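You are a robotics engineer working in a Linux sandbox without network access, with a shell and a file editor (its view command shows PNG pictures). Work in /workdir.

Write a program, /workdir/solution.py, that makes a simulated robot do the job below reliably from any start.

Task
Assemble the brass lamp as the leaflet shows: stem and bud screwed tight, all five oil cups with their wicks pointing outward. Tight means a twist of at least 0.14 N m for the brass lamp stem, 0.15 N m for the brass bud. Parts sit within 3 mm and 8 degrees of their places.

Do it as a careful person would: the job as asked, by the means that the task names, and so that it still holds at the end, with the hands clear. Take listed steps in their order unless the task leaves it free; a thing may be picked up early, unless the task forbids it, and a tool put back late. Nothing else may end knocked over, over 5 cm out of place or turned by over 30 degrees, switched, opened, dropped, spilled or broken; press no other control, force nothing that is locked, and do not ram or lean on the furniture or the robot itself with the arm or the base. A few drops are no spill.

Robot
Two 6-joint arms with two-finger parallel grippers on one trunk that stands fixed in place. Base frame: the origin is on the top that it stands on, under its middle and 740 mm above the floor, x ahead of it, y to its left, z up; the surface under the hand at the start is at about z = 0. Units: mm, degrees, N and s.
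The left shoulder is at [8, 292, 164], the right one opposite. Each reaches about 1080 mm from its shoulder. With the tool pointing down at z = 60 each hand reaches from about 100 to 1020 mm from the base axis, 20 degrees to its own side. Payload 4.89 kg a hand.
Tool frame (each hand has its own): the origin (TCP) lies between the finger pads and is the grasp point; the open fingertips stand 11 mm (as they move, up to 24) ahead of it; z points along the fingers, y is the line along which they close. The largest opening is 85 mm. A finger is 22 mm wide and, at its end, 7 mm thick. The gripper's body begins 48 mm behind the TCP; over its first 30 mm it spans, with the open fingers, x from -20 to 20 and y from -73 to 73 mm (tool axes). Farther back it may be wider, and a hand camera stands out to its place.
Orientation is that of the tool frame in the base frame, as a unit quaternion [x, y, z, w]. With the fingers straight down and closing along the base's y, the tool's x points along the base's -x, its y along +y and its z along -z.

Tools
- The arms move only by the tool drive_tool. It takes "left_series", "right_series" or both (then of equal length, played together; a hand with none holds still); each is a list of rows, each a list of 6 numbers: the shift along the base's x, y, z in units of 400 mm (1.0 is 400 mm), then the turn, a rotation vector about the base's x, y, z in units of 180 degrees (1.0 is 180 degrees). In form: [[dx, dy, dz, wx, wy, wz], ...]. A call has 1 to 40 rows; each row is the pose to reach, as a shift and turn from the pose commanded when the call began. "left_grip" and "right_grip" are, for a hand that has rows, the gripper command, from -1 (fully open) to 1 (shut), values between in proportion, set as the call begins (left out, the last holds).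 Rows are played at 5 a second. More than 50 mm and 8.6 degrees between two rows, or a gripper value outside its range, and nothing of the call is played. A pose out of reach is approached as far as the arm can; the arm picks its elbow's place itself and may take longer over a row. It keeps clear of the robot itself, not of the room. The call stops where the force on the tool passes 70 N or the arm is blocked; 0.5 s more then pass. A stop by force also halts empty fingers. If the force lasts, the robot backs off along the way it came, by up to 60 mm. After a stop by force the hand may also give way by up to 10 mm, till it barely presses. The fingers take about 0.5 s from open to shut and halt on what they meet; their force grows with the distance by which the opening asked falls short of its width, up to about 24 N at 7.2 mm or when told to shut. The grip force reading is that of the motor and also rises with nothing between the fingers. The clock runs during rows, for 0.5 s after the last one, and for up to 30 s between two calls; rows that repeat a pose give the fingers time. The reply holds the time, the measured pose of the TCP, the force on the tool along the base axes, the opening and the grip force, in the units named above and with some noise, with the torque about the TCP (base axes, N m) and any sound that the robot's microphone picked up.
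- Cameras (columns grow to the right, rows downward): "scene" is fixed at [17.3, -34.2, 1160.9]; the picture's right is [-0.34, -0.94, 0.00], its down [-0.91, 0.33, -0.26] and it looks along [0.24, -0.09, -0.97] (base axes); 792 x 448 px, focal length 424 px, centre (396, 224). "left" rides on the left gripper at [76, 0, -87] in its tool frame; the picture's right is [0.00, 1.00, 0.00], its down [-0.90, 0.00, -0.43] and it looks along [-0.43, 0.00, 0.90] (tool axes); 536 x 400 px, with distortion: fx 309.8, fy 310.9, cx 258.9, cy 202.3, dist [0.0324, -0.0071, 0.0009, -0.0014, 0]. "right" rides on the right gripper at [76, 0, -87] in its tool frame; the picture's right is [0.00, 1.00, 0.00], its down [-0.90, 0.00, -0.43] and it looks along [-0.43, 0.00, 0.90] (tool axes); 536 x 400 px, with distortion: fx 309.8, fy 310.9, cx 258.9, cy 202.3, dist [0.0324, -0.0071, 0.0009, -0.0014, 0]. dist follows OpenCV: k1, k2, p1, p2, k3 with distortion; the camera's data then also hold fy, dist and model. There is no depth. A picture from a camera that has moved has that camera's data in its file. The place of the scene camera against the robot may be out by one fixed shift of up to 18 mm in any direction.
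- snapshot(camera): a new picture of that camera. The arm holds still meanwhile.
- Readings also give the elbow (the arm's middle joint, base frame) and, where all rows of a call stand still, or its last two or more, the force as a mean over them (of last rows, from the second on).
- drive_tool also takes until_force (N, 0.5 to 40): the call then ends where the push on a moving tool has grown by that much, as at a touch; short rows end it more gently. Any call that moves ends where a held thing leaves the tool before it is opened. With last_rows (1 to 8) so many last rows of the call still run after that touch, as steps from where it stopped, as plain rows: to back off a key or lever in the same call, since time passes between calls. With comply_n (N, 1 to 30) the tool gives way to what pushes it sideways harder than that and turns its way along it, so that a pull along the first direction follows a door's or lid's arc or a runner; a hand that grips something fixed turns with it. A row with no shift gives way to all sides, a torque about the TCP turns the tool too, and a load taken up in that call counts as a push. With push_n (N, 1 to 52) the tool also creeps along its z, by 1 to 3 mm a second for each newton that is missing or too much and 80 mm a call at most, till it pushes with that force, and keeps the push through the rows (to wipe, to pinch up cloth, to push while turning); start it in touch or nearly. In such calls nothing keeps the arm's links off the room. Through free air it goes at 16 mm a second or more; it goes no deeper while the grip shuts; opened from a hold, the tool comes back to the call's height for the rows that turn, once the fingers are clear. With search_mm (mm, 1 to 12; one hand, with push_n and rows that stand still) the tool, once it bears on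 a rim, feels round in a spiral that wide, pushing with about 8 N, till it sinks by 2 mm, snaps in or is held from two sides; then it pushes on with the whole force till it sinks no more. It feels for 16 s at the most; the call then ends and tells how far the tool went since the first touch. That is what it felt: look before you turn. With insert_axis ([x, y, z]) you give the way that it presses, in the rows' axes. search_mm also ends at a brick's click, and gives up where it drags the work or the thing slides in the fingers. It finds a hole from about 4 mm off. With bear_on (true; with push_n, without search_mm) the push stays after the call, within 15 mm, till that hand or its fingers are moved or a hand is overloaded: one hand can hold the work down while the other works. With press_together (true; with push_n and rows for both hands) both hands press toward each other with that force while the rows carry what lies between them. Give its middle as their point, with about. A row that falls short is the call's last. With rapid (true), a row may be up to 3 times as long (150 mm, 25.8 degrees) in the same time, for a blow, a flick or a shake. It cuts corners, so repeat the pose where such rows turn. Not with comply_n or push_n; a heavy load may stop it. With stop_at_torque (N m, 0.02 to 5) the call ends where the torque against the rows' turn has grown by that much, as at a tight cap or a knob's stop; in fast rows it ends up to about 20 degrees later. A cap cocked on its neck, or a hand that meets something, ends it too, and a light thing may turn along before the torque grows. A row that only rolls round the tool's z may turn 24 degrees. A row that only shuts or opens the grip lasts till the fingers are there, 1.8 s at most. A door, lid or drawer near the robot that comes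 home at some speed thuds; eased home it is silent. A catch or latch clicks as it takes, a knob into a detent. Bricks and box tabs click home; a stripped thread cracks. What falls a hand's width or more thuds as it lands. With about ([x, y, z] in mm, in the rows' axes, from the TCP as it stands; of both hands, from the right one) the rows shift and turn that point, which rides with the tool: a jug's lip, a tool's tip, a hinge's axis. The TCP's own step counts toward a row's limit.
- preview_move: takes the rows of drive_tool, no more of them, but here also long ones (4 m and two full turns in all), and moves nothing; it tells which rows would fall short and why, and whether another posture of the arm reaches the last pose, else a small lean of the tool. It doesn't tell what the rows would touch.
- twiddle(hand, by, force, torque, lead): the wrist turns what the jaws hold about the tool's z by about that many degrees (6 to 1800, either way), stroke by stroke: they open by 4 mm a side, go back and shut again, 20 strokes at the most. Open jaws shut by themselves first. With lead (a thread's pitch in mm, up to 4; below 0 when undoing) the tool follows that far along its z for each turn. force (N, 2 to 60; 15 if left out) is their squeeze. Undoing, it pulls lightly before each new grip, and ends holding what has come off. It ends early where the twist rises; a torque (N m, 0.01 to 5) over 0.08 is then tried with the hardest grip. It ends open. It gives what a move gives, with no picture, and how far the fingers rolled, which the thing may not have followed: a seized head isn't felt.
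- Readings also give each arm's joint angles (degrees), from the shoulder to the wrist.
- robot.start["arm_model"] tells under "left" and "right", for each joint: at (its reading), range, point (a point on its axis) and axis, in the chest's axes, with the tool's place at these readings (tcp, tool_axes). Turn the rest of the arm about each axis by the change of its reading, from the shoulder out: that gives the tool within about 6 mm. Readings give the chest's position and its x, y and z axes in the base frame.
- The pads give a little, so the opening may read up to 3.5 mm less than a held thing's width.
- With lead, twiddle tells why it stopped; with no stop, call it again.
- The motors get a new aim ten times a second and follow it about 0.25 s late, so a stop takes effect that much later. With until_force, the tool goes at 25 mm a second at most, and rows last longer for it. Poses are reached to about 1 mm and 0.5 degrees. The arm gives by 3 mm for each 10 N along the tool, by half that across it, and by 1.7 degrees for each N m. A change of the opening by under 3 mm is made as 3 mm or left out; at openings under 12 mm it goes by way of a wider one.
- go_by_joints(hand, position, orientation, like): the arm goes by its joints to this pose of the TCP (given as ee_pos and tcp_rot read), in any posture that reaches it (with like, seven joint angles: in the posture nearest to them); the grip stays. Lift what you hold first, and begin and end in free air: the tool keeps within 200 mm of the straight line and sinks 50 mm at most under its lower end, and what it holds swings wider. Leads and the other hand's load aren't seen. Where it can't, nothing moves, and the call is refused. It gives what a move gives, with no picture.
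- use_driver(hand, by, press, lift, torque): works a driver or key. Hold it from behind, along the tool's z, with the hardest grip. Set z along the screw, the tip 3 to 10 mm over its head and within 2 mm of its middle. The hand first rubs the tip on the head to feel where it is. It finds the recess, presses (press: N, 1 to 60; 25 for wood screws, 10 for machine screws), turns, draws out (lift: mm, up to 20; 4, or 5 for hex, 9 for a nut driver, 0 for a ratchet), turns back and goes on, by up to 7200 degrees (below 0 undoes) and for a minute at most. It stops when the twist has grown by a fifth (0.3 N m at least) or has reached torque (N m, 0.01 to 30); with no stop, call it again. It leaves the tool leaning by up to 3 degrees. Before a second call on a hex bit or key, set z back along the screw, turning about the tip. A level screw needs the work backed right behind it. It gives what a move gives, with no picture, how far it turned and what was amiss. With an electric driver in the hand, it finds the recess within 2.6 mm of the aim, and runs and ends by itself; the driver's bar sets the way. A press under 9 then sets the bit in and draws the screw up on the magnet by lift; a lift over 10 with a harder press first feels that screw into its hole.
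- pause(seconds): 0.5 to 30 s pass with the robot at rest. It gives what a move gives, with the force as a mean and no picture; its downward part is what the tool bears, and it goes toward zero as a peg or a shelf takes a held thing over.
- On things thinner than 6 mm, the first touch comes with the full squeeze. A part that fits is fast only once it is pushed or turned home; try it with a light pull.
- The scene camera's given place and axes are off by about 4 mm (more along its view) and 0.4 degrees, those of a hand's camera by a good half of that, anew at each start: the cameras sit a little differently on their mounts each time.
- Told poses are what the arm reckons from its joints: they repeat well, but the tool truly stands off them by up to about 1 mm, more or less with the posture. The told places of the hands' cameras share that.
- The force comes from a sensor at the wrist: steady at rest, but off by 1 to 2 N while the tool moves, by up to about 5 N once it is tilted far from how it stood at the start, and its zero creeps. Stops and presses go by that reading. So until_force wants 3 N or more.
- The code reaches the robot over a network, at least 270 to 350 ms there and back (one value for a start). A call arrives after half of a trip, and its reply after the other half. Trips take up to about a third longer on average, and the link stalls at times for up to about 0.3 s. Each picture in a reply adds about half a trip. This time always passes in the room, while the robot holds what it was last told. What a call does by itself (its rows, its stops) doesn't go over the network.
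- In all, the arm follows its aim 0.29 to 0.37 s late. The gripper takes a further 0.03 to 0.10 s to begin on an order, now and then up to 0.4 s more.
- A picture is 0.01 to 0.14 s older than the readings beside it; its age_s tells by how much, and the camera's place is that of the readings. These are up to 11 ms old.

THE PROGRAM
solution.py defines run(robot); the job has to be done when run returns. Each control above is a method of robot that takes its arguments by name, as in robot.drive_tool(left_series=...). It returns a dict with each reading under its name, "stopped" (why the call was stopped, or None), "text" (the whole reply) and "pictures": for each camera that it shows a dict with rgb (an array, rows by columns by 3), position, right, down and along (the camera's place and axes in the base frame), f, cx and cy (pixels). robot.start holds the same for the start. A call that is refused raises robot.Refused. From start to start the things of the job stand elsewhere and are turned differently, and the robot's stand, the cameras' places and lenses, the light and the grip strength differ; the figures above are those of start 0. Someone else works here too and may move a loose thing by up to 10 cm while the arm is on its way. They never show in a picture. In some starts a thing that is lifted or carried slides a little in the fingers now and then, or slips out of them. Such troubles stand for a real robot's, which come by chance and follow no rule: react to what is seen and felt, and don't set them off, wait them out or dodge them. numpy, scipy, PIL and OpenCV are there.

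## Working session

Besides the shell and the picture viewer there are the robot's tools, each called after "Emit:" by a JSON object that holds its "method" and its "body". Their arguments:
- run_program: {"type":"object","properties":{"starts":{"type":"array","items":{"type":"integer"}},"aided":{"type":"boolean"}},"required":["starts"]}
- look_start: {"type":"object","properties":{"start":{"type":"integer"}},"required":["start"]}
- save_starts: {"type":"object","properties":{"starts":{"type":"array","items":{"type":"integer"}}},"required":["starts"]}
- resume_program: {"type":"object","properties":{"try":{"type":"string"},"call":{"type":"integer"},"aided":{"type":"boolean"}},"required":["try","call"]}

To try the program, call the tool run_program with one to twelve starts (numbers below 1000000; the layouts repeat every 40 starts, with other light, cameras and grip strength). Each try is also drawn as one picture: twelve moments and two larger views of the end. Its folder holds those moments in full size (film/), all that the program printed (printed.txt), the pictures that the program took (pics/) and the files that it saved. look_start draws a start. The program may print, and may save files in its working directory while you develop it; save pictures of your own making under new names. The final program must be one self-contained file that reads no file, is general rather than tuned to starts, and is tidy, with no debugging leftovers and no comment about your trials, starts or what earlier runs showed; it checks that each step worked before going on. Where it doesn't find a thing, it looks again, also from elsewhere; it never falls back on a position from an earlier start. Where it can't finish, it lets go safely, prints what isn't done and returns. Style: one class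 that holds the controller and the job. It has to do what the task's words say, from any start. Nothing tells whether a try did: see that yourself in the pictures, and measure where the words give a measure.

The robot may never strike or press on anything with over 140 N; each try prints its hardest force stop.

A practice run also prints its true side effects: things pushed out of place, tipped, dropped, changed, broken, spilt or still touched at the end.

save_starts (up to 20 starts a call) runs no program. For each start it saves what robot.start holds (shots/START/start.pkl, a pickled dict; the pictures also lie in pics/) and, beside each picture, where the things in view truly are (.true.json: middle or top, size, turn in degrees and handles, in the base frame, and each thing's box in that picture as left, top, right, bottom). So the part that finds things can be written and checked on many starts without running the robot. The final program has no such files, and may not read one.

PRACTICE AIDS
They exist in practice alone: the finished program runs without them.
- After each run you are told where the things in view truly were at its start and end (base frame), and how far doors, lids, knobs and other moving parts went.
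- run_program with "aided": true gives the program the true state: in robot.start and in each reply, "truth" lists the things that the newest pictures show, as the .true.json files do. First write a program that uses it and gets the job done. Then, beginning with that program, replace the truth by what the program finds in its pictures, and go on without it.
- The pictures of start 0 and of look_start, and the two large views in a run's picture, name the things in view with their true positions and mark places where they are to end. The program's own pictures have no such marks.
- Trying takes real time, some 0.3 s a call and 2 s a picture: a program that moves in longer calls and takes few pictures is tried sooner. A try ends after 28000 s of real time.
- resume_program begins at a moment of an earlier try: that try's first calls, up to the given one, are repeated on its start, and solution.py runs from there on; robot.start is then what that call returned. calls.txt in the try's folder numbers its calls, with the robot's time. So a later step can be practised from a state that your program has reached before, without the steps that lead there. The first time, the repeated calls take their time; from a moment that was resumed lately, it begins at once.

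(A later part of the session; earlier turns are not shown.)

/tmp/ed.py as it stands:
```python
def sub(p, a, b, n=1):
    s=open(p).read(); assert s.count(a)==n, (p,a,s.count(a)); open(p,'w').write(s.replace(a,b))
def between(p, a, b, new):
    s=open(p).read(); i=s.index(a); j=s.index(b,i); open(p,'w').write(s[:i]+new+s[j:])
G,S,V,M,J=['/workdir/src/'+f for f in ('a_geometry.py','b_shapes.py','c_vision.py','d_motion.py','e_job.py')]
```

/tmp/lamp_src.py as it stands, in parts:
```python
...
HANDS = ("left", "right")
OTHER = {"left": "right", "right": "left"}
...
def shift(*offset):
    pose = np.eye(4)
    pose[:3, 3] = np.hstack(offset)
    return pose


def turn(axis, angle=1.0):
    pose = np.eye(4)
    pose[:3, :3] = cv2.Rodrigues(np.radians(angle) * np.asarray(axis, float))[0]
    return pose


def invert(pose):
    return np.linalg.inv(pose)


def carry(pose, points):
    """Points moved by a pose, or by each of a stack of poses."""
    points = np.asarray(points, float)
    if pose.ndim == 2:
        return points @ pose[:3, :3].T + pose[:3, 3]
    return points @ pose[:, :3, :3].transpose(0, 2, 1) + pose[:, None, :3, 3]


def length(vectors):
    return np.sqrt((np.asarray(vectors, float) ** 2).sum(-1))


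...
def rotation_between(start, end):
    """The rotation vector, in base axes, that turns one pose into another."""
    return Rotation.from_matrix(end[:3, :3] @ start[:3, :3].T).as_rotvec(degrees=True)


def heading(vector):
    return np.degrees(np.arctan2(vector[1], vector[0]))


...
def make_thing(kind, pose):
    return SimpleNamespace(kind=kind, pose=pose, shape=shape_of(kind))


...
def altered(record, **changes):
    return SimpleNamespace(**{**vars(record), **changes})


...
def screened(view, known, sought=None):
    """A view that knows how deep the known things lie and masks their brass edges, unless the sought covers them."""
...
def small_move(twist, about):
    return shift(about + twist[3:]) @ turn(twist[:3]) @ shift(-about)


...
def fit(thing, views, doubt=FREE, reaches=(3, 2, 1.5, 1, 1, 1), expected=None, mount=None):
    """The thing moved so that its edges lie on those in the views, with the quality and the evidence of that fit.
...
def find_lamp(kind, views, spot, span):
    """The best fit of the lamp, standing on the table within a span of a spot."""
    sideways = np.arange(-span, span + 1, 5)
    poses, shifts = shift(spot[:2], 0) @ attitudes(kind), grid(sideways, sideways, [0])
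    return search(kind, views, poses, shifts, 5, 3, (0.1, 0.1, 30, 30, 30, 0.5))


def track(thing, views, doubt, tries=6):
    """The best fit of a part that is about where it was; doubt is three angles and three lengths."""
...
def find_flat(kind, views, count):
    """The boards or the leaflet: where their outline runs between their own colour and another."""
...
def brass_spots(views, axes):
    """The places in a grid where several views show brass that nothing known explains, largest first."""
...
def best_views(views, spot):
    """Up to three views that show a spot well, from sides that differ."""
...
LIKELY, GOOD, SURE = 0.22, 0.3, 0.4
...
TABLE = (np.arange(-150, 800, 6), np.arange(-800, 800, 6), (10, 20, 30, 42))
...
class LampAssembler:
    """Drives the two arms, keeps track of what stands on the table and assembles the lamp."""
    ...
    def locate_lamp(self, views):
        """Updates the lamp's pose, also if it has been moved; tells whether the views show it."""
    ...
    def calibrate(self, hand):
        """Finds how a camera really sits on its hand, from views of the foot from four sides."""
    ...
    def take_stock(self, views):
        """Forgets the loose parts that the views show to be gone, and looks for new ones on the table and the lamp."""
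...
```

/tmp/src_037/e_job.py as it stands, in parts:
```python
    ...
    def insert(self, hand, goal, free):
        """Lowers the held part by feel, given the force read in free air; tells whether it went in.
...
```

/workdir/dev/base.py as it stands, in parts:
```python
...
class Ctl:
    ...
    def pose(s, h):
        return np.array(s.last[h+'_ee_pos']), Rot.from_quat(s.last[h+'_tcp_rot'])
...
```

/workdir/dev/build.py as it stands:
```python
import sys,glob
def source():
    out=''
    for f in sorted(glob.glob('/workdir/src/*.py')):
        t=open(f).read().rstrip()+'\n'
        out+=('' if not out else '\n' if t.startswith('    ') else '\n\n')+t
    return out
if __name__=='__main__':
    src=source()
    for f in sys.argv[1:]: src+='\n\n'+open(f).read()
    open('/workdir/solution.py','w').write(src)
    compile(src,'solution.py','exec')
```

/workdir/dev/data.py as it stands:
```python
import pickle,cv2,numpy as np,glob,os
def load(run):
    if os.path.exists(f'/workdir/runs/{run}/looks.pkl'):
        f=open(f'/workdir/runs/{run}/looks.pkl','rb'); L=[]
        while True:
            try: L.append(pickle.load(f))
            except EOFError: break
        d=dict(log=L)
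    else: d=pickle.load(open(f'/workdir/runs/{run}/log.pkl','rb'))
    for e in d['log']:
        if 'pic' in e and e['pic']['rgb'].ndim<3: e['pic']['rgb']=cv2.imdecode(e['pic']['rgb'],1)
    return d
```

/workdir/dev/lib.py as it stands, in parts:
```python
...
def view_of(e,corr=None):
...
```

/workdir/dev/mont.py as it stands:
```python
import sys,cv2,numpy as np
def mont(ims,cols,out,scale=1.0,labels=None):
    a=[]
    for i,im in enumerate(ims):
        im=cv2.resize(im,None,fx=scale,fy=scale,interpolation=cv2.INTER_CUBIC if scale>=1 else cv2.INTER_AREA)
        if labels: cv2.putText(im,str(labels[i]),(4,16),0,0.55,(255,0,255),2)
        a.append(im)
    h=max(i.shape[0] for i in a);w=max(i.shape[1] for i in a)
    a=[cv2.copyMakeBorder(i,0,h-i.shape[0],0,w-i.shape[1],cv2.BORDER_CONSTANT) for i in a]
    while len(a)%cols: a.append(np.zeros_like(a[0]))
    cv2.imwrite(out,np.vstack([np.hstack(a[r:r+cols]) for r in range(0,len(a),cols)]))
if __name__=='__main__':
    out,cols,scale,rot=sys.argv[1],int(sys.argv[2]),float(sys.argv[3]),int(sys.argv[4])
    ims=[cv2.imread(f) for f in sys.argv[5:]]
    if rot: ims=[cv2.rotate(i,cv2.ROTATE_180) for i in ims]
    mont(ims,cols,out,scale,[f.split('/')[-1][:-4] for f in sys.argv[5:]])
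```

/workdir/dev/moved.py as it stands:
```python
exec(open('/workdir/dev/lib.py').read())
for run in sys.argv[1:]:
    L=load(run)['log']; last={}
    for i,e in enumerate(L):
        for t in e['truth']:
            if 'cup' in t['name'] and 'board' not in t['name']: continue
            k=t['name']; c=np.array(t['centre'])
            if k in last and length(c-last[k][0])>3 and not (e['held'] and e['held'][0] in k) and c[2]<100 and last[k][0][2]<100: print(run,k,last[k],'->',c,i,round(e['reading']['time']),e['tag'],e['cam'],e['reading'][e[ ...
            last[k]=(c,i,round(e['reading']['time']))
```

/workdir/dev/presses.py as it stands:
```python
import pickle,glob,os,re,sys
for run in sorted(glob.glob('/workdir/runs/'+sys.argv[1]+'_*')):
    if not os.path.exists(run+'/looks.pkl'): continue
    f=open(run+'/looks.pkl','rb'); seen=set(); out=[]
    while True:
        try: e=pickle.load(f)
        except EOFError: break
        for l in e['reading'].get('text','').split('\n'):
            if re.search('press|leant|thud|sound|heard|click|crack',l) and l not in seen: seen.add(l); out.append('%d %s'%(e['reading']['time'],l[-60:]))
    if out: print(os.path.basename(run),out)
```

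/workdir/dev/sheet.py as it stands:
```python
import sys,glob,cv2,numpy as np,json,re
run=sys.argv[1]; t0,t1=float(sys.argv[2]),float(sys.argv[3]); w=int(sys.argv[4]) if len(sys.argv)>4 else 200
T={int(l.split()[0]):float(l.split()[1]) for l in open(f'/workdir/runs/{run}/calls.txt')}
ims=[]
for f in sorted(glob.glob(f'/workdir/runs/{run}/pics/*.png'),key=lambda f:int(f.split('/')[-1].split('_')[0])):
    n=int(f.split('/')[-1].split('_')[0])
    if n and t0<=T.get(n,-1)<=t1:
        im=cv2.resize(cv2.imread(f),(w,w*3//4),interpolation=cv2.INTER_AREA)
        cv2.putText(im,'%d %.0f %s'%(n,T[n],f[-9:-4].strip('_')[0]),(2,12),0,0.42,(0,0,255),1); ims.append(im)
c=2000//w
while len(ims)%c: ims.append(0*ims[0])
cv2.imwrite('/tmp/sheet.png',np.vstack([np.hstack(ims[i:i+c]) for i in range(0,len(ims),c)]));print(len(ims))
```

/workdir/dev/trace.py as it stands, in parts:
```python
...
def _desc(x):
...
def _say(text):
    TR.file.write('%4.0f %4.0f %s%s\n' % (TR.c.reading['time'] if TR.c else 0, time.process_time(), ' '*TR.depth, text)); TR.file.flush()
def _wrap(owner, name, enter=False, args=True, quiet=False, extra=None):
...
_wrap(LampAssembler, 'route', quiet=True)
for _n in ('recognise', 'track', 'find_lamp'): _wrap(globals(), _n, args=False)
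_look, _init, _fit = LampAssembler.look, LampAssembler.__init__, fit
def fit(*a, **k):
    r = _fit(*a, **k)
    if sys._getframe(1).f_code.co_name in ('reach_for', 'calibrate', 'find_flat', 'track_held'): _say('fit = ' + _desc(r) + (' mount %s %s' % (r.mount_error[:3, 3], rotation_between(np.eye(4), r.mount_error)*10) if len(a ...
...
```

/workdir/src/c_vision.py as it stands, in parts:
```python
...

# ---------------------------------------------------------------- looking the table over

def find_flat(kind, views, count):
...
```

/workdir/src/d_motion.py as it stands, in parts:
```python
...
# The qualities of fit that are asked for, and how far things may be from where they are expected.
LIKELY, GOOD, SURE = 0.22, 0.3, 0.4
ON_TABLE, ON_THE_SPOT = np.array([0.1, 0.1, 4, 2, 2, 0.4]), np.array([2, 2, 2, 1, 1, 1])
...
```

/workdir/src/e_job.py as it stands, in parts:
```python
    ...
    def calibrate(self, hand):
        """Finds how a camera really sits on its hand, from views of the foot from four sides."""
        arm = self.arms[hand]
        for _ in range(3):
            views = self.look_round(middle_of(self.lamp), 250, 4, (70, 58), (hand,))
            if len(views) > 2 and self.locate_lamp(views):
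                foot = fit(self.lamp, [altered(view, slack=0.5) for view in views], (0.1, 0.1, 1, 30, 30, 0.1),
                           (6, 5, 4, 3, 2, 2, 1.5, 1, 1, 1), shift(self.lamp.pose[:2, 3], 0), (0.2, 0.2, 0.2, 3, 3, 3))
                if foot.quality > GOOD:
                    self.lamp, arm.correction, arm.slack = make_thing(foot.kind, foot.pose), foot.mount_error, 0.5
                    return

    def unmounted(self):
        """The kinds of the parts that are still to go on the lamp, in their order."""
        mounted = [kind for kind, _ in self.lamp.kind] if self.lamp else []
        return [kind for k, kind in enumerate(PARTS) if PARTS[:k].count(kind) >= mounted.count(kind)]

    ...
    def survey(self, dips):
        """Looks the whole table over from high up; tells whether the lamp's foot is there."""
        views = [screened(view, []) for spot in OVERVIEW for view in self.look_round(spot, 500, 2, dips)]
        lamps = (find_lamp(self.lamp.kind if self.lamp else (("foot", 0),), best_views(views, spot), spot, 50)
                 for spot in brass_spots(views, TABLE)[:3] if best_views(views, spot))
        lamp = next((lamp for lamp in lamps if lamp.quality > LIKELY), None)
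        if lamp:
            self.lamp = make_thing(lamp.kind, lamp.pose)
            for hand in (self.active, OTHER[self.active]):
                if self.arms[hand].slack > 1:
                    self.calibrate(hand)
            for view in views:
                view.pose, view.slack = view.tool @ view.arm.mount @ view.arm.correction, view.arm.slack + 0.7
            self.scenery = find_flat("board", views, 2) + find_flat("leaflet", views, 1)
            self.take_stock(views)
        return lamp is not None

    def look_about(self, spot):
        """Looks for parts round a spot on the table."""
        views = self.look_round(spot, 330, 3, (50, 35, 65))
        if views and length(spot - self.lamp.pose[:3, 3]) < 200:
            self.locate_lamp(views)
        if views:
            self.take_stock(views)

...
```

```bash
cd /workdir && cat > dev/caltest.py <<'EOF'
exec(open('/workdir/dev/lib.py').read())
import pickle
rng=np.random.default_rng(int(sys.argv[1]))
cases=[]
if not os.path.exists('/tmp/calcases.pkl'):
    for r in sorted(glob.glob('/workdir/runs/03[13456]_*/looks.pkl')):
        f=open(r,'rb'); L=[pickle.load(f) for _ in range(30)]
        for a in (6,10):
            es=L[a:a+4]; hand=es[0]['cam']
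            later=[e for e in L[14:] if e['cam']==hand and e['slack']<1]
            if not later:
                while True:
                    try: e=pickle.load(f)
                    except EOFError: break
                    if e['cam']==hand and e['slack']<1: later=[e]; break
            if later and all(e['cam']==hand for e in es): cases.append((r.split('/')[-2],es,later[0]['corr'],L[14]['lamp'][1]))
    pickle.dump(cases,open('/tmp/calcases.pkl','wb'))
cases=pickle.load(open('/tmp/calcases.pkl','rb'))
DOUBT,MD=(0.1,0.1,1,30,30,0.1),(0.2,0.2,0.2,3,3,3)
def old(lamp,views):
    foot=fit(lamp,[altered(v,slack=0.5) for v in views],DOUBT,(6,5,4,3,2,2,1.5,1,1,1),shift(lamp.pose[:2,3],0),MD)
    return foot,foot.mount_error
def new(lamp,views):
    return fit_mount(lamp,views)
stat={}
for name,es,corr,lp in cases[int(sys.argv[1])%2::2]:
    for e in es:
        if e['pic']['rgb'].ndim<3: e['pic']['rgb']=cv2.imdecode(e['pic']['rgb'],1)
    base=[view_of(e,corr) for e in es]
    for rep in range(3):
        tw=rng.normal(size=6)*(0.1,0.1,0.06,1.3,1.5,2.7)*2
        err=small_move(tw,np.zeros(3))
        views=[altered(v,pose=v.pose@invert(err),slack=3.0,maps=[]) for v in base]
        c=LampAssembler.__new__(LampAssembler); c.lamp=make_thing((("foot",0),),shift(rng.normal(size=2)*2,0)@lp)
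        ok=c.locate_lamp(views); out=[]
        for f in (old,new) if 'fit_mount' in globals() else (old,):
            t0=time.time(); foot,m=f(c.lamp,views)
            d=invert(err)@m; bad=length(carry(d,[0,0,150.])[:2]); stat.setdefault(f.__name__,[]).append((foot.quality,bad,d[2,3],time.time()-t0,ok))
            out.append('%s q %.2f lat %.1f z %.1f'%(f.__name__,foot.quality,bad,d[2,3]))
        if not ok or any(s[-1][0]<0.33 or s[-1][1]>0.7 for s in stat.values()): print(name,es[0]['cam'],tw[3:].round(1),ok,*out,flush=True)
for k,s in stat.items():
    s=np.array(s); print(k,len(s),'fail',(s[:,0]<=GOOD).sum(),'bad accepted',((s[:,0]>GOOD)&(s[:,1]>0.7)).sum(),'median lat %.2f'%np.median(s[:,1]),'z rms %.2f'%np.sqrt((s[s[:,0]>GOOD,2]**2).mean()),'t %.1f'%s[:,3].mean(),'locate fails',(s[:,4]==0).sum())
EOF
time python3 dev/caltest.py 0
```

```text
031_start72 right [ 0.1 -7.  -1.2] False old q 0.21 lat 3.5 z 1.3
031_start75 right [-3.4 -2.   5. ] True old q 0.20 lat 2.1 z -1.6
031_start75 right [-2.8 -3.8  3.4] True old q 0.23 lat 1.5 z -1.5
031_start75 right [ 4.1 -1.3 -4. ] True old q 0.26 lat 3.2 z 0.4
031_start76 right [-3.6  1.5  5.3] True old q 0.22 lat 2.8 z -3.2
031_start76 right [ 1.6 -6.8  2.1] False old q 0.15 lat 4.4 z -3.6
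031_start76 right [-2.   4.3  3.9] True old q 0.28 lat 2.5 z -1.3
031_start77 right [3.2 1.  2.3] True old q 0.33 lat 1.0 z -0.4
031_start79 right [-3.9  0.9 -0.6] True old q 0.40 lat 0.9 z -0.1
031_start79 right [-0.6  5.4 -0.3] True old q 0.32 lat 1.5 z -0.3
033_start101 right [ 4.3 -3.8 -3.2] True old q 0.18 lat 4.5 z 0.7
033_start101 right [ 6.  -2.4  3.1] False old q 0.16 lat 4.5 z -1.7
033_start102 right [  8.   -0.2 -10.9] False old q 0.09 lat 5.6 z 7.6
033_start102 right [-3.1 -5.3 -5.2] False old q 0.17 lat 4.4 z 3.0
033_start103 right [ 6.1 -2.1 -2.4] True old q 0.28 lat 3.7 z 0.4
033_start104 right [-0.5 -4.2 -4.5] True old q 0.22 lat 3.1 z 2.1
033_start104 right [-1.4 -8.8  0.6] False old q 0.10 lat 7.4 z -0.5
033_start105 right [2.2 3.6 3.4] True old q 0.30 lat 1.2 z -0.4
033_start106 right [ 0.5 -2.4 -1.6] True old q 0.32 lat 0.4 z -0.3
034_start106 right [-4.4 -3.1  1.3] False old q 0.14 lat 4.4 z -5.0
034_start106 right [-0.1  5.1  3.4] True old q 0.22 lat 3.1 z -2.8
034_start107 right [-1.   2.2  7.4] True old q 0.38 lat 0.9 z -0.6
034_start107 right [ 3.  -3.3 -8. ] True old q 0.25 lat 3.3 z 2.2
034_start108 right [ 5.5 -4.   5. ] False old q 0.11 lat 5.7 z -5.0
034_start109 right [  2.9  -1.  -16. ] False old q 0.17 lat 1.9 z 10.7
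034_start111 right [ 2.8 -4.5  7.3] False old q 0.16 lat 3.7 z -8.1
034_start111 right [5.2 3.2 6.9] False old q 0.13 lat 4.9 z -8.3
034_start112 right [  2.   -3.9 -10.5] False old q 0.13 lat 2.8 z 6.9
034_start112 right [ 3.6 -1.2 -1.4] True old q 0.17 lat 2.8 z -0.2
034_start77 right [0.9 3.9 2.4] True old q 0.29 lat 1.2 z -0.3
035_start110 right [-2.5  5.8 10.1] False old q 0.10 lat 5.1 z -9.8
035_start115 right [-0.  -3.1 -8.2] True old q 0.25 lat 2.4 z 1.1
035_start117 right [5.9 0.8 4.1] True old q 0.39 lat 1.1 z -0.2
035_start117 right [4.  5.4 0.5] False old q 0.11 lat 5.4 z -3.8
035_start96 right [-4.6 -1.   3.3] True old q 0.17 lat 2.7 z -2.6
035_start96 right [2.4 5.2 0.8] True old q 0.28 lat 1.8 z -0.5
035_start96 right [ -1.5  -1.8 -12.4] False old q 0.18 lat 1.4 z 7.0
036_start110 right [-4.9 -3.2  8.8] False old q 0.17 lat 3.8 z -8.4
036_start113 right [-3.4  3.8  2.6] True old q 0.31 lat 1.4 z -0.7
036_start113 right [-5.3  1.6  4.5] False old q 0.17 lat 3.9 z -3.9
036_start118 right [ 3.3  1.7 12.9] True old q 0.18 lat 2.3 z -7.3
036_start118 right [-1.2  6.4 -1.6] True old q 0.22 lat 4.0 z -1.4
036_start119 right [ 0.9 -7.1  5.4] True old q 0.16 lat 3.4 z -6.1
036_start119 right [ 6.4 -3.6 -9.4] False old q 0.10 lat 5.5 z 7.1
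old 105 fail 36 bad accepted 7 median lat 0.33 z rms 0.16 t 0.3 locate fails 18
real	2m45.555s
user	2m44.931s
sys	0m0.916s
```

```bash
cd /workdir && cat > /tmp/e3.py <<'EOF'
exec(open('/tmp/ed.py').read())
sub(V,'''# ---------------------------------------------------------------- looking the table over
''','''def fit_mount(lamp, views):
    """The lamp's best fit to views from all round, with the error in the camera's seat on the hand that goes with it.

    Where the lamp seems to stand in each view alone tells roughly how far the camera is shifted.
    """
    seeming = [track(lamp, [altered(view, slack=0.1)], (0.2, 0.2, 2, 6, 6, 7), 4).pose[:3, 3] for view in views]
    slopes = np.vstack([np.column_stack([X, Y, -view.pose[:3, :3]]) for view in views] + [0.1 * np.eye(5)[2:]])
    rough = np.linalg.lstsq(slopes, np.hstack(seeming + [0 * Z]), rcond=None)[0]
    fits = []
    for place, offset in ((rough[:2], rough[2:]), (lamp.pose[:2, 3], 0 * Z)):
        standing = make_thing(lamp.kind, shift(place, 0) @ turn(Z, heading(lamp.pose[:3, 0])))
        fits.append(fit(standing, [altered(view, pose=view.pose @ shift(offset), slack=0.5) for view in views],
                        (0.1, 0.1, 1, 30, 30, 0.1), (4, 3, 2, 2, 1.5, 1.5, 1, 1, 1, 1), mount=(0.2, 0.2, 0.2, 3, 3, 3)))
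        fits[-1].mount_error = shift(offset) @ fits[-1].mount_error
    return max(fits, key=lambda thing: thing.quality)


# ---------------------------------------------------------------- looking the table over
''')
between(J,'''            if len(views) > 2 and self.locate_lamp(views):''','''    def unmounted''','''            if len(views) > 2:
                self.locate_lamp(views)
                lamp = fit_mount(self.lamp, views)
                if lamp.quality > GOOD:
                    self.lamp, arm.correction, arm.slack = make_thing(lamp.kind, lamp.pose), lamp.mount_error, 0.5
                    return

''')
sub('/workdir/dev/caltest.py','    return fit_mount(lamp,views)','    f=fit_mount(lamp,views); return f,f.mount_error')
sub('/workdir/dev/caltest.py',"if not ok or any(s[-1][0]<0.33 or s[-1][1]>0.7 for s in stat.values())","if any(s[-1][0]<0.33 or s[-1][1]>0.7 for s in [stat['new']])")
EOF
python3 /tmp/e3.py; (python3 dev/caltest.py 0 > /tmp/c0.txt 2>&1 & sleep 3; python3 dev/caltest.py 1 > /tmp/c1.txt 2>&1; wait); cat /tmp/c0.txt /tmp/c1.txt
```

```text
old 105 fail 36 bad accepted 7 median lat 0.33 z rms 0.16 t 0.3 locate fails 18
new 105 fail 0 bad accepted 0 median lat 0.19 z rms 0.03 t 1.8 locate fails 18
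old 105 fail 22 bad accepted 2 median lat 0.30 z rms 0.14 t 0.3 locate fails 10
new 105 fail 0 bad accepted 0 median lat 0.22 z rms 0.04 t 1.9 locate fails 10
```

```bash
cd /workdir && grep -n "def fit_mount" -A 18 src/c_vision.py && grep -n "def calibrate" -A 13 src/e_job.py && awk 'length>120 {print FILENAME": "FNR": "length}' src/*.py; diff <(python3 -c "import sys; sys.path.insert(0,'dev'); import build; print(build.source(),end='')") solution.py | wc -l
```

```text
368:def fit_mount(lamp, views):
369-    """The lamp's best fit to views from all round, with the error in the camera's seat on the hand that goes with it.
370-
371-    Where the lamp seems to stand in each view alone tells roughly how far the camera is shifted.
372-    """
373-    seeming = [track(lamp, [altered(view, slack=0.1)], (0.2, 0.2, 2, 6, 6, 7), 4).pose[:3, 3] for view in views]
374-    slopes = np.vstack([np.column_stack([X, Y, -view.pose[:3, :3]]) for view in views] + [0.1 * np.eye(5)[2:]])
375-    rough = np.linalg.lstsq(slopes, np.hstack(seeming + [0 * Z]), rcond=None)[0]
376-    fits = []
377-    for place, offset in ((rough[:2], rough[2:]), (lamp.pose[:2, 3], 0 * Z)):
378-        standing = make_thing(lamp.kind, shift(place, 0) @ turn(Z, heading(lamp.pose[:3, 0])))
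379-        fits.append(fit(standing, [altered(view, pose=view.pose @ shift(offset), slack=0.5) for view in views],
380-                        (0.1, 0.1, 1, 30, 30, 0.1), (4, 3, 2, 2, 1.5, 1.5, 1, 1, 1, 1), mount=(0.2, 0.2, 0.2, 3, 3, 3)))
381-        fits[-1].mount_error = shift(offset) @ fits[-1].mount_error
382-    return max(fits, key=lambda thing: thing.quality)
383-
384-
385-# ---------------------------------------------------------------- looking the table over
386-
61:    def calibrate(self, hand):
62-        """Finds how a camera really sits on its hand, from views of the foot from four sides."""
63-        arm = self.arms[hand]
64-        for _ in range(3):
65-            views = self.look_round(middle_of(self.lamp), 250, 4, (70, 58), (hand,))
66-            if len(views) > 2:
67-                self.locate_lamp(views)
68-                lamp = fit_mount(self.lamp, views)
69-                if lamp.quality > GOOD:
70-                    self.lamp, arm.correction, arm.slack = make_thing(lamp.kind, lamp.pose), lamp.mount_error, 0.5
71-                    return
72-
73-    def unmounted(self):
74-        """The kinds of the parts that are still to go on the lamp, in their order."""
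30
```

```bash
cd /workdir && cat > dev/survtest.py <<'EOF'
exec(open('/workdir/dev/lib.py').read())
part=int(sys.argv[1]); rng=np.random.default_rng(part); Q=[]
for r in sorted(glob.glob('/workdir/runs/03[1346]_*/looks.pkl'))[part::2]:
    f=open(r,'rb'); L=[pickle.load(f) for _ in range(15)]; corr={}
    try:
        while len(corr)<2:
            e=pickle.load(f)
            if e['slack']<1: corr[e['cam']]=e['corr']
    except EOFError: continue
    for e in L[:6]: e['pic']['rgb']=cv2.imdecode(e['pic']['rgb'],1)
    base=[(e['cam'],view_of(e,corr[e['cam']])) for e in L[:6]]; truth=L[14]['lamp'][1][:3,3]
    for rep in range(3):
        err={h:small_move(rng.normal(size=6)*(0.1,0.1,0.06,1.3,1.5,2.7)*2,np.zeros(3)) for h in HANDS}
        views=[screened(altered(v,pose=v.pose@invert(err[h]),slack=3.0,maps=[]),[]) for h,v in base]
        lamps=[find_lamp((("foot",0),),best_views(views,s),s,50) for s in brass_spots(views,TABLE)[:2] if best_views(views,s)]
        lamp=next((l for l in lamps if l.quality>LIKELY),None)
        d=length(lamp.pose[:3,3]-truth) if lamp else -1
        right=[l.quality for l in lamps if length(l.pose[:3,3]-truth)<15]; wrong=[l.quality for l in lamps if length(l.pose[:3,3]-truth)>=15]
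        Q.append((max(right+[0]),max(wrong+[0]),d))
        if not 0<=d<8: print(r.split('/')[-2],np.round(Q[-1],2),flush=True)
Q=np.array(Q); print(len(Q),'right',np.sort(Q[:,0])[:8],np.median(Q[:,0]),'wrong',np.sort(Q[:,1])[-5:],'dist',np.sort(Q[:,2])[-5:])
EOF
(python3 dev/survtest.py 0 > /tmp/c0.txt 2>&1 & sleep 3; python3 dev/survtest.py 1 > /tmp/c1.txt 2>&1; wait); cat /tmp/c0.txt /tmp/c1.txt
```

```text
031_start79 [ 0.22  0.03 -1.  ]
033_start105 [ 0.2   0.05 -1.  ]
036_start113 [0.24 0.05 9.69]
42 right [0.2  0.22 0.23 0.24 0.24 0.24 0.25 0.26] 0.318310673485683 wrong [0.07 0.07 0.08 0.08 0.09] dist [5.1  5.13 5.23 6.31 9.69]
033_start100 [ 0.22  0.05 -1.  ]
036_start119 [ 0.19  0.07 -1.  ]
036_start121 [ 0.17  0.01 -1.  ]
42 right [0.17 0.19 0.22 0.22 0.23 0.25 0.25 0.26] 0.3002175180011156 wrong [0.07 0.07 0.07 0.08 0.08] dist [4.31 4.81 4.85 4.91 6.48]
```

```bash
cd /workdir && cat > /tmp/e4.py <<'EOF'
exec(open('/tmp/ed.py').read())
between(J,'''        lamps = (find_lamp(''','''    def look_about''','''        lamps = [find_lamp(self.lamp.kind if self.lamp else (("foot", 0),), best_views(views, spot), spot, 50)
                 for spot in brass_spots(views, TABLE)[:3] if best_views(views, spot)]
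        lamp = max(lamps, key=lambda thing: thing.quality, default=None)
        if not lamp or lamp.quality < FAINT:
            return False
        self.lamp = make_thing(lamp.kind, lamp.pose)
        for hand in (self.active, OTHER[self.active]):
            if self.arms[hand].slack > 1:
                self.calibrate(hand)
        for view in views:
            view.pose, view.slack = view.tool @ view.arm.mount @ view.arm.correction, view.arm.slack + 0.7
        self.scenery = find_flat("board", views, 2) + find_flat("leaflet", views, 1)
        self.take_stock(views)
        return True

''')
sub(M,'LIKELY, GOOD, SURE = 0.22, 0.3, 0.4','FAINT, LIKELY, GOOD, SURE = 0.15, 0.22, 0.3, 0.4')
sub(V,'''        fits.append(fit(standing, [altered(view, pose=view.pose @ shift(offset), slack=0.5) for view in views],
                        (0.1, 0.1, 1, 30, 30, 0.1), (4, 3, 2, 2, 1.5, 1.5, 1, 1, 1, 1), mount=(0.2, 0.2, 0.2, 3, 3, 3)))
''','''        shifted = [altered(view, pose=view.pose @ shift(offset), slack=0.5) for view in views]
        fits.append(fit(standing, shifted, (0.1, 0.1, 1, 30, 30, 0.1), (4, 3, 2, 2, 1.5, 1.5, 1, 1, 1, 1),
                        mount=(0.2, 0.2, 0.2, 3, 3, 3)))
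''')
sub('/workdir/dev/trace.py',"for _n in ('recognise', 'track', 'find_lamp'): _wrap(globals(), _n, args=False)","for _n in ('recognise', 'track', 'find_lamp'): _wrap(globals(), _n, args=False)\n_fit_mount = fit_mount\ndef fit_mount(*a):\n    r = _fit_mount(*a); _say('fit = ' + _desc(r) + ' mount %s %s' % (r.mount_error[:3, 3], rotation_between(np.eye(4), r.mount_error)*10)); return r")
EOF
python3 /tmp/e4.py && awk 'length>120 {print FILENAME": "FNR": "length}' src/*.py; python3 dev/build.py dev/trace.py && cat dev/chk.sh
```

```text
for d in runs/$1_*; do r=$(basename $d); echo == $r; python3 dev/brief.py $r | grep -E "= None|False|push|table_seats|touch .* .* .* " | grep -v -E "plan: (None|push)|look_about = |calibrate|inspect|choose_seat: None$" | cut -c1-150 | head -${2:-16}; done; python3 dev/tight.py $1; python3 dev/presses.py $1; python3 dev/moved.py $(cd runs; ls -d $1_*) | cut -c1-200
```

Emit:
{"method": "run_program", "body": {"starts": [203,207,208,209,210,211,212], "aided": true}}

```text
start 203: the program ran to its end; ended at 1184 s after 341 calls; force stops 0; side effects: none; picture: runs/038_start203/film.png
truly, at the start (base frame, mm): brass lamp foot middle [283.0, -47.0, 24.0], turned -82.0 degrees; five-armed brass bracket middle [351.0, 222.0, 33.0], turned -99.0 degrees; brass oil cup middle [96.0, -185.0, 15.0], turned 38.0 degrees; brass oil cup middle [168.0, -257.0, 15.0], turned -179.0 degrees; brass oil cup middle [326.0, -295.0, 24.0], turned -90.0 degrees; brass oil cup middle [601.0, -343.0, 15.0], turned 135.0 degrees; brass oil cup middle [421.0, -149.0, 15.0], turned -58.0 degrees; brass lamp stem middle [218.0, 172.0, 80.0], turned -99.0 degrees; brass bud middle [235.0, 281.0, 42.0], turned -99.0 degrees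; brass lamp leaflet middle [587.0, -39.0, 133.0], turned -90.0 degrees; oil cup board middle [330.0, -315.0, 10.0], turned -90.0 degrees; stem board middle [313.0, 228.0, 16.0], turned -99.0 degrees
truly, at the end (base frame, mm): brass lamp foot middle [280.0, -46.0, 24.0], turned -84.0 degrees; five-armed brass bracket middle [279.0, -40.0, 134.0], turned -163.0 degrees; brass oil cup middle [257.0, -115.0, 145.0], turned -20.0 degrees; brass oil cup middle [208.0, -44.0, 145.0], turned -91.0 degrees; brass oil cup middle [341.0, -4.0, 145.0], turned 125.0 degrees; brass oil cup middle [339.0, -90.0, 145.0], turned 52.0 degrees; brass oil cup middle [259.0, 23.0, 145.0], turned -163.0 degrees; brass lamp stem middle [280.0, -46.0, 96.0], turned -134.0 degrees; brass bud middle [280.0, -46.0, 169.0], turned 113.0 degrees
The lamp is assembled.
cpu 93 s, 565 MB, 87 looks

start 207: the program ran to its end; ended at 1221 s after 340 calls; force stops 0; side effects: none; picture: runs/038_start207/film.png
truly, at the start (base frame, mm): brass lamp foot middle [271.0, -12.0, 24.0], turned -74.0 degrees; five-armed brass bracket middle [333.0, 249.0, 33.0], turned -82.0 degrees; brass oil cup middle [417.0, 52.0, 15.0], turned 125.0 degrees; brass oil cup middle [330.0, -173.0, 14.0], turned 52.0 degrees; brass oil cup middle [325.0, -295.0, 24.0], turned -90.0 degrees; brass oil cup middle [64.0, -298.0, 15.0], turned -172.0 degrees; brass oil cup middle [610.0, -256.0, 15.0], turned -90.0 degrees; brass lamp stem middle [220.0, 162.0, 80.0], turned -82.0 degrees; brass bud middle [204.0, 271.0, 42.0], turned -82.0 degrees; brass lamp leaflet middle [599.0, 10.0, 133.0], turned -87.0 degrees; stem board middle [294.0, 243.0, 16.0], turned -82.0 degrees;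 oil cup board middle [330.0, -315.0, 10.0], turned -90.0 degrees
truly, at the end (base frame, mm): brass lamp foot middle [270.0, -12.0, 24.0], turned -75.0 degrees; five-armed brass bracket middle [264.0, -11.0, 134.0], turned -93.0 degrees; brass oil cup middle [330.0, 29.0, 145.0], turned 124.0 degrees; brass oil cup middle [326.0, -57.0, 145.0], turned 52.0 degrees; brass oil cup middle [244.0, -80.0, 145.0], turned -21.0 degrees; brass oil cup middle [251.0, 58.0, 145.0], turned -164.0 degrees; brass oil cup middle [197.0, -9.0, 145.0], turned -93.0 degrees; brass lamp stem middle [270.0, -12.0, 96.0], turned -110.0 degrees; brass bud middle [270.0, -12.0, 169.0], turned 142.0 degrees
The lamp is assembled.
cpu 106 s, 557 MB, 95 looks

start 208: the program ran to its end; ended at 1318 s after 347 calls; force stops 0; side effects: none; picture: runs/038_start208/film.png
truly, at the start (base frame, mm): brass lamp foot middle [309.0, -15.0, 24.0], turned -77.0 degrees; brass oil cup middle [330.0, -467.0, 9.0], turned -88.0 degrees; brass oil cup middle [321.0, -311.0, 24.0], turned -92.0 degrees; brass oil cup middle [128.0, -103.0, 15.0], turned 109.0 degrees; brass oil cup middle [599.0, -314.0, 15.0], turned -13.0 degrees; brass lamp stem middle [236.0, 173.0, 80.0], turned -79.0 degrees; brass bud middle [214.0, 280.0, 42.0], turned -79.0 degrees; brass lamp leaflet middle [609.0, -33.0, 133.0], turned -88.0 degrees; oil cup board middle [324.0, -331.0, 10.0], turned -92.0 degrees
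truly, at the end (base frame, mm): brass lamp foot middle [308.0, -13.0, 24.0], turned -79.0 degrees; five-armed brass bracket middle [302.0, -13.0, 134.0], turned -91.0 degrees; brass oil cup middle [368.0, 28.0, 145.0], turned 126.0 degrees; brass oil cup middle [287.0, 56.0, 145.0], turned -162.0 degrees; brass oil cup middle [286.0, -82.0, 145.0], turned -19.0 degrees; brass oil cup middle [367.0, -57.0, 145.0], turned 53.0 degrees; brass oil cup middle [236.0, -12.0, 145.0], turned -91.0 degrees; brass lamp stem middle [308.0, -13.0, 96.0], turned -77.0 degrees; brass bud middle [308.0, -13.0, 169.0], turned -120.0 degrees
The lamp is assembled.
cpu 111 s, 581 MB, 96 looks

start 209: the program ran to its end; ended at 1196 s after 339 calls; force stops 0; side effects: none; picture: runs/038_start209/film.png
truly, at the start (base frame, mm): brass lamp foot middle [293.0, -15.0, 24.0], turned -82.0 degrees; five-armed brass bracket middle [369.0, 220.0, 33.0], turned -86.0 degrees; brass oil cup middle [262.0, -164.0, 9.0], turned -155.0 degrees; brass oil cup middle [324.0, -293.0, 24.0], turned -87.0 degrees; brass oil cup middle [454.0, 38.0, 15.0], turned -16.0 degrees; brass oil cup middle [442.0, -117.0, 15.0], turned 59.0 degrees; brass lamp stem middle [250.0, 142.0, 80.0], turned -86.0 degrees; brass bud middle [243.0, 252.0, 42.0], turned -86.0 degrees; brass lamp leaflet middle [604.0, 7.0, 133.0], turned -90.0 degrees; stem board middle [330.0, 218.0, 16.0], turned -86.0 degrees; oil cup board middle [330.0, -313.0, 10.0], turned -87.0 degrees
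truly, at the end (base frame, mm): brass lamp foot middle [293.0, -14.0, 24.0], turned -86.0 degrees; five-armed brass bracket middle [287.0, -14.0, 134.0], turned -90.0 degrees; brass oil cup middle [221.0, -14.0, 145.0], turned -90.0 degrees; brass oil cup middle [353.0, 29.0, 145.0], turned 125.0 degrees; brass oil cup middle [272.0, 56.0, 145.0], turned -162.0 degrees; brass oil cup middle [271.0, -83.0, 145.0], turned -18.0 degrees; brass oil cup middle [352.0, -57.0, 145.0], turned 54.0 degrees; brass lamp stem middle [293.0, -14.0, 96.0], turned -91.0 degrees; brass bud middle [293.0, -14.0, 169.0], turned -153.0 degrees
The lamp is assembled.
cpu 101 s, 554 MB, 96 looks

start 210: the program ran to its end; ended at 1127 s after 300 calls; force stops 0; side effects: none; picture: runs/038_start210/film.png
truly, at the start (base frame, mm): brass lamp foot middle [310.0, -117.0, 24.0], turned -90.0 degrees; five-armed brass bracket middle [351.0, 213.0, 33.0], turned -90.0 degrees; brass oil cup middle [115.0, -242.0, 15.0], turned 137.0 degrees; brass oil cup middle [515.0, -449.0, 15.0], turned 86.0 degrees; brass oil cup middle [326.0, -345.0, 24.0], turned -90.0 degrees; brass oil cup middle [450.0, -219.0, 12.0], turned 61.0 degrees; brass oil cup middle [485.0, -363.0, 15.0], turned -62.0 degrees; brass bud middle [228.0, 253.0, 42.0], turned -90.0 degrees; brass lamp leaflet middle [607.0, -71.0, 133.0], turned -89.0 degrees; oil cup board middle [330.0, -365.0, 10.0], turned -90.0 degrees
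truly, at the end (base frame, mm): brass lamp foot middle [308.0, -117.0, 24.0], turned -108.0 degrees; five-armed brass bracket middle [306.0, -112.0, 134.0], turned -165.0 degrees; brass oil cup middle [364.0, -163.0, 145.0], turned 51.0 degrees; brass oil cup middle [235.0, -114.0, 145.0], turned -92.0 degrees; brass oil cup middle [288.0, -48.0, 145.0], turned -165.0 degrees; brass oil cup middle [368.0, -78.0, 145.0], turned 124.0 degrees; brass oil cup middle [282.0, -185.0, 145.0], turned -20.0 degrees; brass lamp stem middle [308.0, -117.0, 96.0], turned -141.0 degrees; brass bud middle [308.0, -117.0, 169.0], turned 94.0 degrees
The lamp is assembled.
cpu 96 s, 554 MB, 87 looks

start 211: the program ran to its end; ended at 1123 s after 311 calls; force stops 0; side effects: none; picture: runs/038_start211/film.png
truly, at the start (base frame, mm): brass lamp foot middle [334.0, -2.0, 24.0], turned -112.0 degrees; five-armed brass bracket middle [344.0, 284.0, 33.0], turned -105.0 degrees; brass oil cup middle [503.0, -326.0, 9.0], turned 91.0 degrees; brass oil cup middle [326.0, -295.0, 24.0], turned -90.0 degrees; brass oil cup middle [370.0, -485.0, 15.0], turned -93.0 degrees; brass oil cup middle [295.0, -168.0, 9.0], turned 172.0 degrees; brass lamp stem middle [206.0, 249.0, 80.0], turned -105.0 degrees; brass bud middle [235.0, 355.0, 42.0], turned -105.0 degrees; brass lamp leaflet middle [590.0, -42.0, 133.0], turned -92.0 degrees; oil cup board middle [330.0, -315.0, 10.0], turned -90.0 degrees; stem board middle [307.0, 295.0, 16.0], turned -105.0 degrees
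truly, at the end (base frame, mm): brass lamp foot middle [332.0, 0.0, 24.0], turned -117.0 degrees; five-armed brass bracket middle [330.0, 5.0, 134.0], turned -163.0 degrees; brass oil cup middle [390.0, -44.0, 145.0], turned 53.0 degrees; brass oil cup middle [310.0, 68.0, 145.0], turned -163.0 degrees; brass oil cup middle [309.0, -69.0, 145.0], turned -18.0 degrees; brass oil cup middle [259.0, 0.0, 145.0], turned -91.0 degrees; brass oil cup middle [391.0, 42.0, 145.0], turned 126.0 degrees; brass lamp stem middle [332.0, 0.0, 96.0], turned -137.0 degrees; brass bud middle [332.0, 0.0, 169.0], turned 178.0 degrees
The lamp is assembled.
cpu 89 s, 553 MB, 90 looks

start 212: the program ran to its end; ended at 1116 s after 306 calls; force stops 0; side effects: none; picture: runs/038_start212/film.png
truly, at the start (base frame, mm): brass lamp foot middle [335.0, 1.0, 24.0], turned -109.0 degrees; five-armed brass bracket middle [344.0, 287.0, 33.0], turned -81.0 degrees; brass oil cup middle [146.0, 66.0, 15.0], turned -91.0 degrees; brass oil cup middle [217.0, -501.0, 12.0], turned 122.0 degrees; brass oil cup middle [298.0, -322.0, 24.0], turned -80.0 degrees; brass oil cup middle [341.0, -182.0, 12.0], turned -62.0 degrees; brass oil cup middle [269.0, -207.0, 15.0], turned -7.0 degrees; brass lamp stem middle [233.0, 197.0, 80.0], turned -81.0 degrees; brass bud middle [215.0, 306.0, 42.0], turned -81.0 degrees; brass lamp leaflet middle [585.0, 0.0, 133.0], turned -89.0 degrees; oil cup board middle [306.0, -341.0, 10.0], turned -80.0 degrees; stem board middle [306.0, 280.0, 16.0], turned -81.0 degrees
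truly, at the end (base frame, mm): brass lamp foot middle [335.0, 4.0, 24.0], turned -121.0 degrees; five-armed brass bracket middle [329.0, 5.0, 134.0], turned -93.0 degrees; brass oil cup middle [316.0, 75.0, 145.0], turned -165.0 degrees; brass oil cup middle [396.0, 44.0, 145.0], turned 122.0 degrees; brass oil cup middle [391.0, -41.0, 145.0], turned 51.0 degrees; brass oil cup middle [262.0, 8.0, 145.0], turned -94.0 degrees; brass oil cup middle [309.0, -63.0, 145.0], turned -21.0 degrees; brass lamp stem middle [335.0, 4.0, 96.0], turned -104.0 degrees; brass bud middle [335.0, 4.0, 169.0], turned -143.0 degrees
The lamp is assembled.
cpu 85 s, 549 MB, 87 looks
```

```bash
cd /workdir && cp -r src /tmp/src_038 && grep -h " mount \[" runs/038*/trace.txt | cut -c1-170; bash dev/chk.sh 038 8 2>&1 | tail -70
```

```text
  69    6   fit = lamp1[282.5 -48.2  -0. ] lean 0.1 yaw 2.4 q 0.43 e 406 <err [-0.5 -1.2 -0. ]> mount [-2.6  1.7  3.9] [ 1.6 -2.8 -1.6]
  96    9   fit = lamp1[282.  -46.1  -0. ] lean 0.0 yaw 2.4 q 0.47 e 470 <err [-1.   0.9 -0. ]> mount [-0.4  2.1 -2.2] [2.  0.8 0.5]
  72    6   fit = lamp1[271.  -12.6  -0. ] lean 0.1 yaw -1.0 q 0.49 e 510 <err [ 0.  -0.6 -0. ]> mount [1.9 2.9 2.3] [ 0.3 -1.  -0.5]
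  99    9   fit = lamp1[271.4 -10.9  -0. ] lean 0.0 yaw -1.0 q 0.42 e 396 <err [ 0.4  1.1 -0. ]> mount [-1.3  0.9  0.7] [0.8 0.2 0.1]
  72    6   fit = lamp1[309.8 -13.6  -0. ] lean 0.1 yaw 0.5 q 0.36 e 298 <err [ 0.8  1.4 -0. ]> mount [ 1.9  0.6 -1.3] [-0.2 -2.2 -1.3]
 100    9   fit = lamp1[308.9 -15.6  -0. ] lean 0.0 yaw 0.4 q 0.50 e 518 <err [-0.1 -0.6 -0. ]> mount [ 0.2  3.3 -0.1] [2.3 0.7 0.4]
  68    6   fit = lamp1[293.5 -15.4  -0. ] lean 0.0 yaw 0.8 q 0.44 e 428 <err [ 0.5 -0.4 -0. ]> mount [1.2 2.7 6.9] [2.  0.1 0. ]
  95    9   fit = lamp1[295.4 -15.8  -0. ] lean 0.1 yaw 0.8 q 0.47 e 470 <err [ 2.4 -0.8 -0. ]> mount [ 1.2  0.9 -3.8] [ 1.9 -0.4 -0.3]
  61    6   fit = lamp1[ 309.4 -116.7   -0. ] lean 0.1 yaw 0.5 q 0.47 e 476 <err [-0.6  0.3 -0. ]> mount [-0.9  1.7 -1.6] [ 2.  -0.5 -0.3]
  88    9   fit = lamp1[ 308.5 -116.7   -0. ] lean 0.1 yaw 0.6 q 0.40 e 359 <err [-1.5  0.3 -0. ]> mount [-1.3  1.6 -1.5] [1.6 1.2 0.7]
  68    6   fit = lamp1[334.2  -2.   -0. ] lean 0.0 yaw 1.0 q 0.49 e 510 <err [ 0.2 -0.  -0. ]> mount [-0.4  1.1 -0.4] [2.1 0.8 0.5]
  95    9   fit = lamp1[334.   -0.9   0. ] lean 0.0 yaw 1.1 q 0.47 e 470 <err [-0.   1.1  0. ]> mount [0.7 1.  4.4] [1.1 1.1 0.5]
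  70    6   fit = lamp1[335.5   1.5  -0. ] lean 0.0 yaw 3.1 q 0.46 e 464 <err [ 0.5  0.5 -0. ]> mount [ 2.9  1.5 -2. ] [2.2 0.1 0.1]
  98    9   fit = lamp1[337.    0.9  -0. ] lean 0.0 yaw -1.2 q 0.42 e 392 <err [ 2.  -0.1 -0. ]> mount [-2.2 -1.1 -6.9] [ 0.6 -0.5 -0.3]
== 038_start203
== 038_start207
1071 pick = False
1087 examine = None
== 038_start208
848 > push cup[168.2 -345.3 1.4] L47.1 Y93.7 <truth [164.0, -332.0, 9.0] tilt 47>
898 push = True
1054 play (right, [11]) = False | [126.2, -252.4, 73.0] F [-0.4, 0.2, 0.1] op 0.0 e tool; the commanded pose is now the measured o
1054 pick = False
== 038_start209
646 plan: plan(right sw0 cost 27 pitch -45 w42 op58 table_seats)
935 examine = None
== 038_start210
== 038_start211
924 play (right, [10]) = False | [524.6, -327.4, 72.3] F [0.2, 0.3, -0.2] op 0.0 e tool; the commanded pose is now the measured on
924 pick = False
== 038_start212
038_start203 n3 t663 -3,-,- | n4 t674 -3,0,0 | end (-3, 0, 0)
038_start207 n3 t678 -3,-,- | n4 t689 -3,0,0 | end (-3, 0, 0)
038_start208 n4 t671 -1,0,- | n4 t719 -1,0,0 | end (-1, 0, 0)
038_start209 n4 t635 1,0,0 | end (1, 0, 0)
038_start210 n3 t663 -3,-,- | n4 t683 -3,0,0 | end (-3, 0, 0)
038_start211 n4 t649 -1,0,0 | end (-1, 0, 0)
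038_start212 n4 t687 -1,0,0 | end (-1, 0, 0)
```

```bash
cd /workdir && python3 dev/build.py && md5sum solution.py && tail -12 solution.py
```

```text
c8b85a2f1ccbf18e25a3d3371523b424  solution.py
        for hand in (self.active, OTHER[self.active]):
            self.park(hand)


def run(robot):
    assembler = LampAssembler(robot)
    try:
        assembler.assemble()
    except robot.Refused as refusal:
        print("The robot refused a move:", refusal)
    finally:
        assembler.finish()
```

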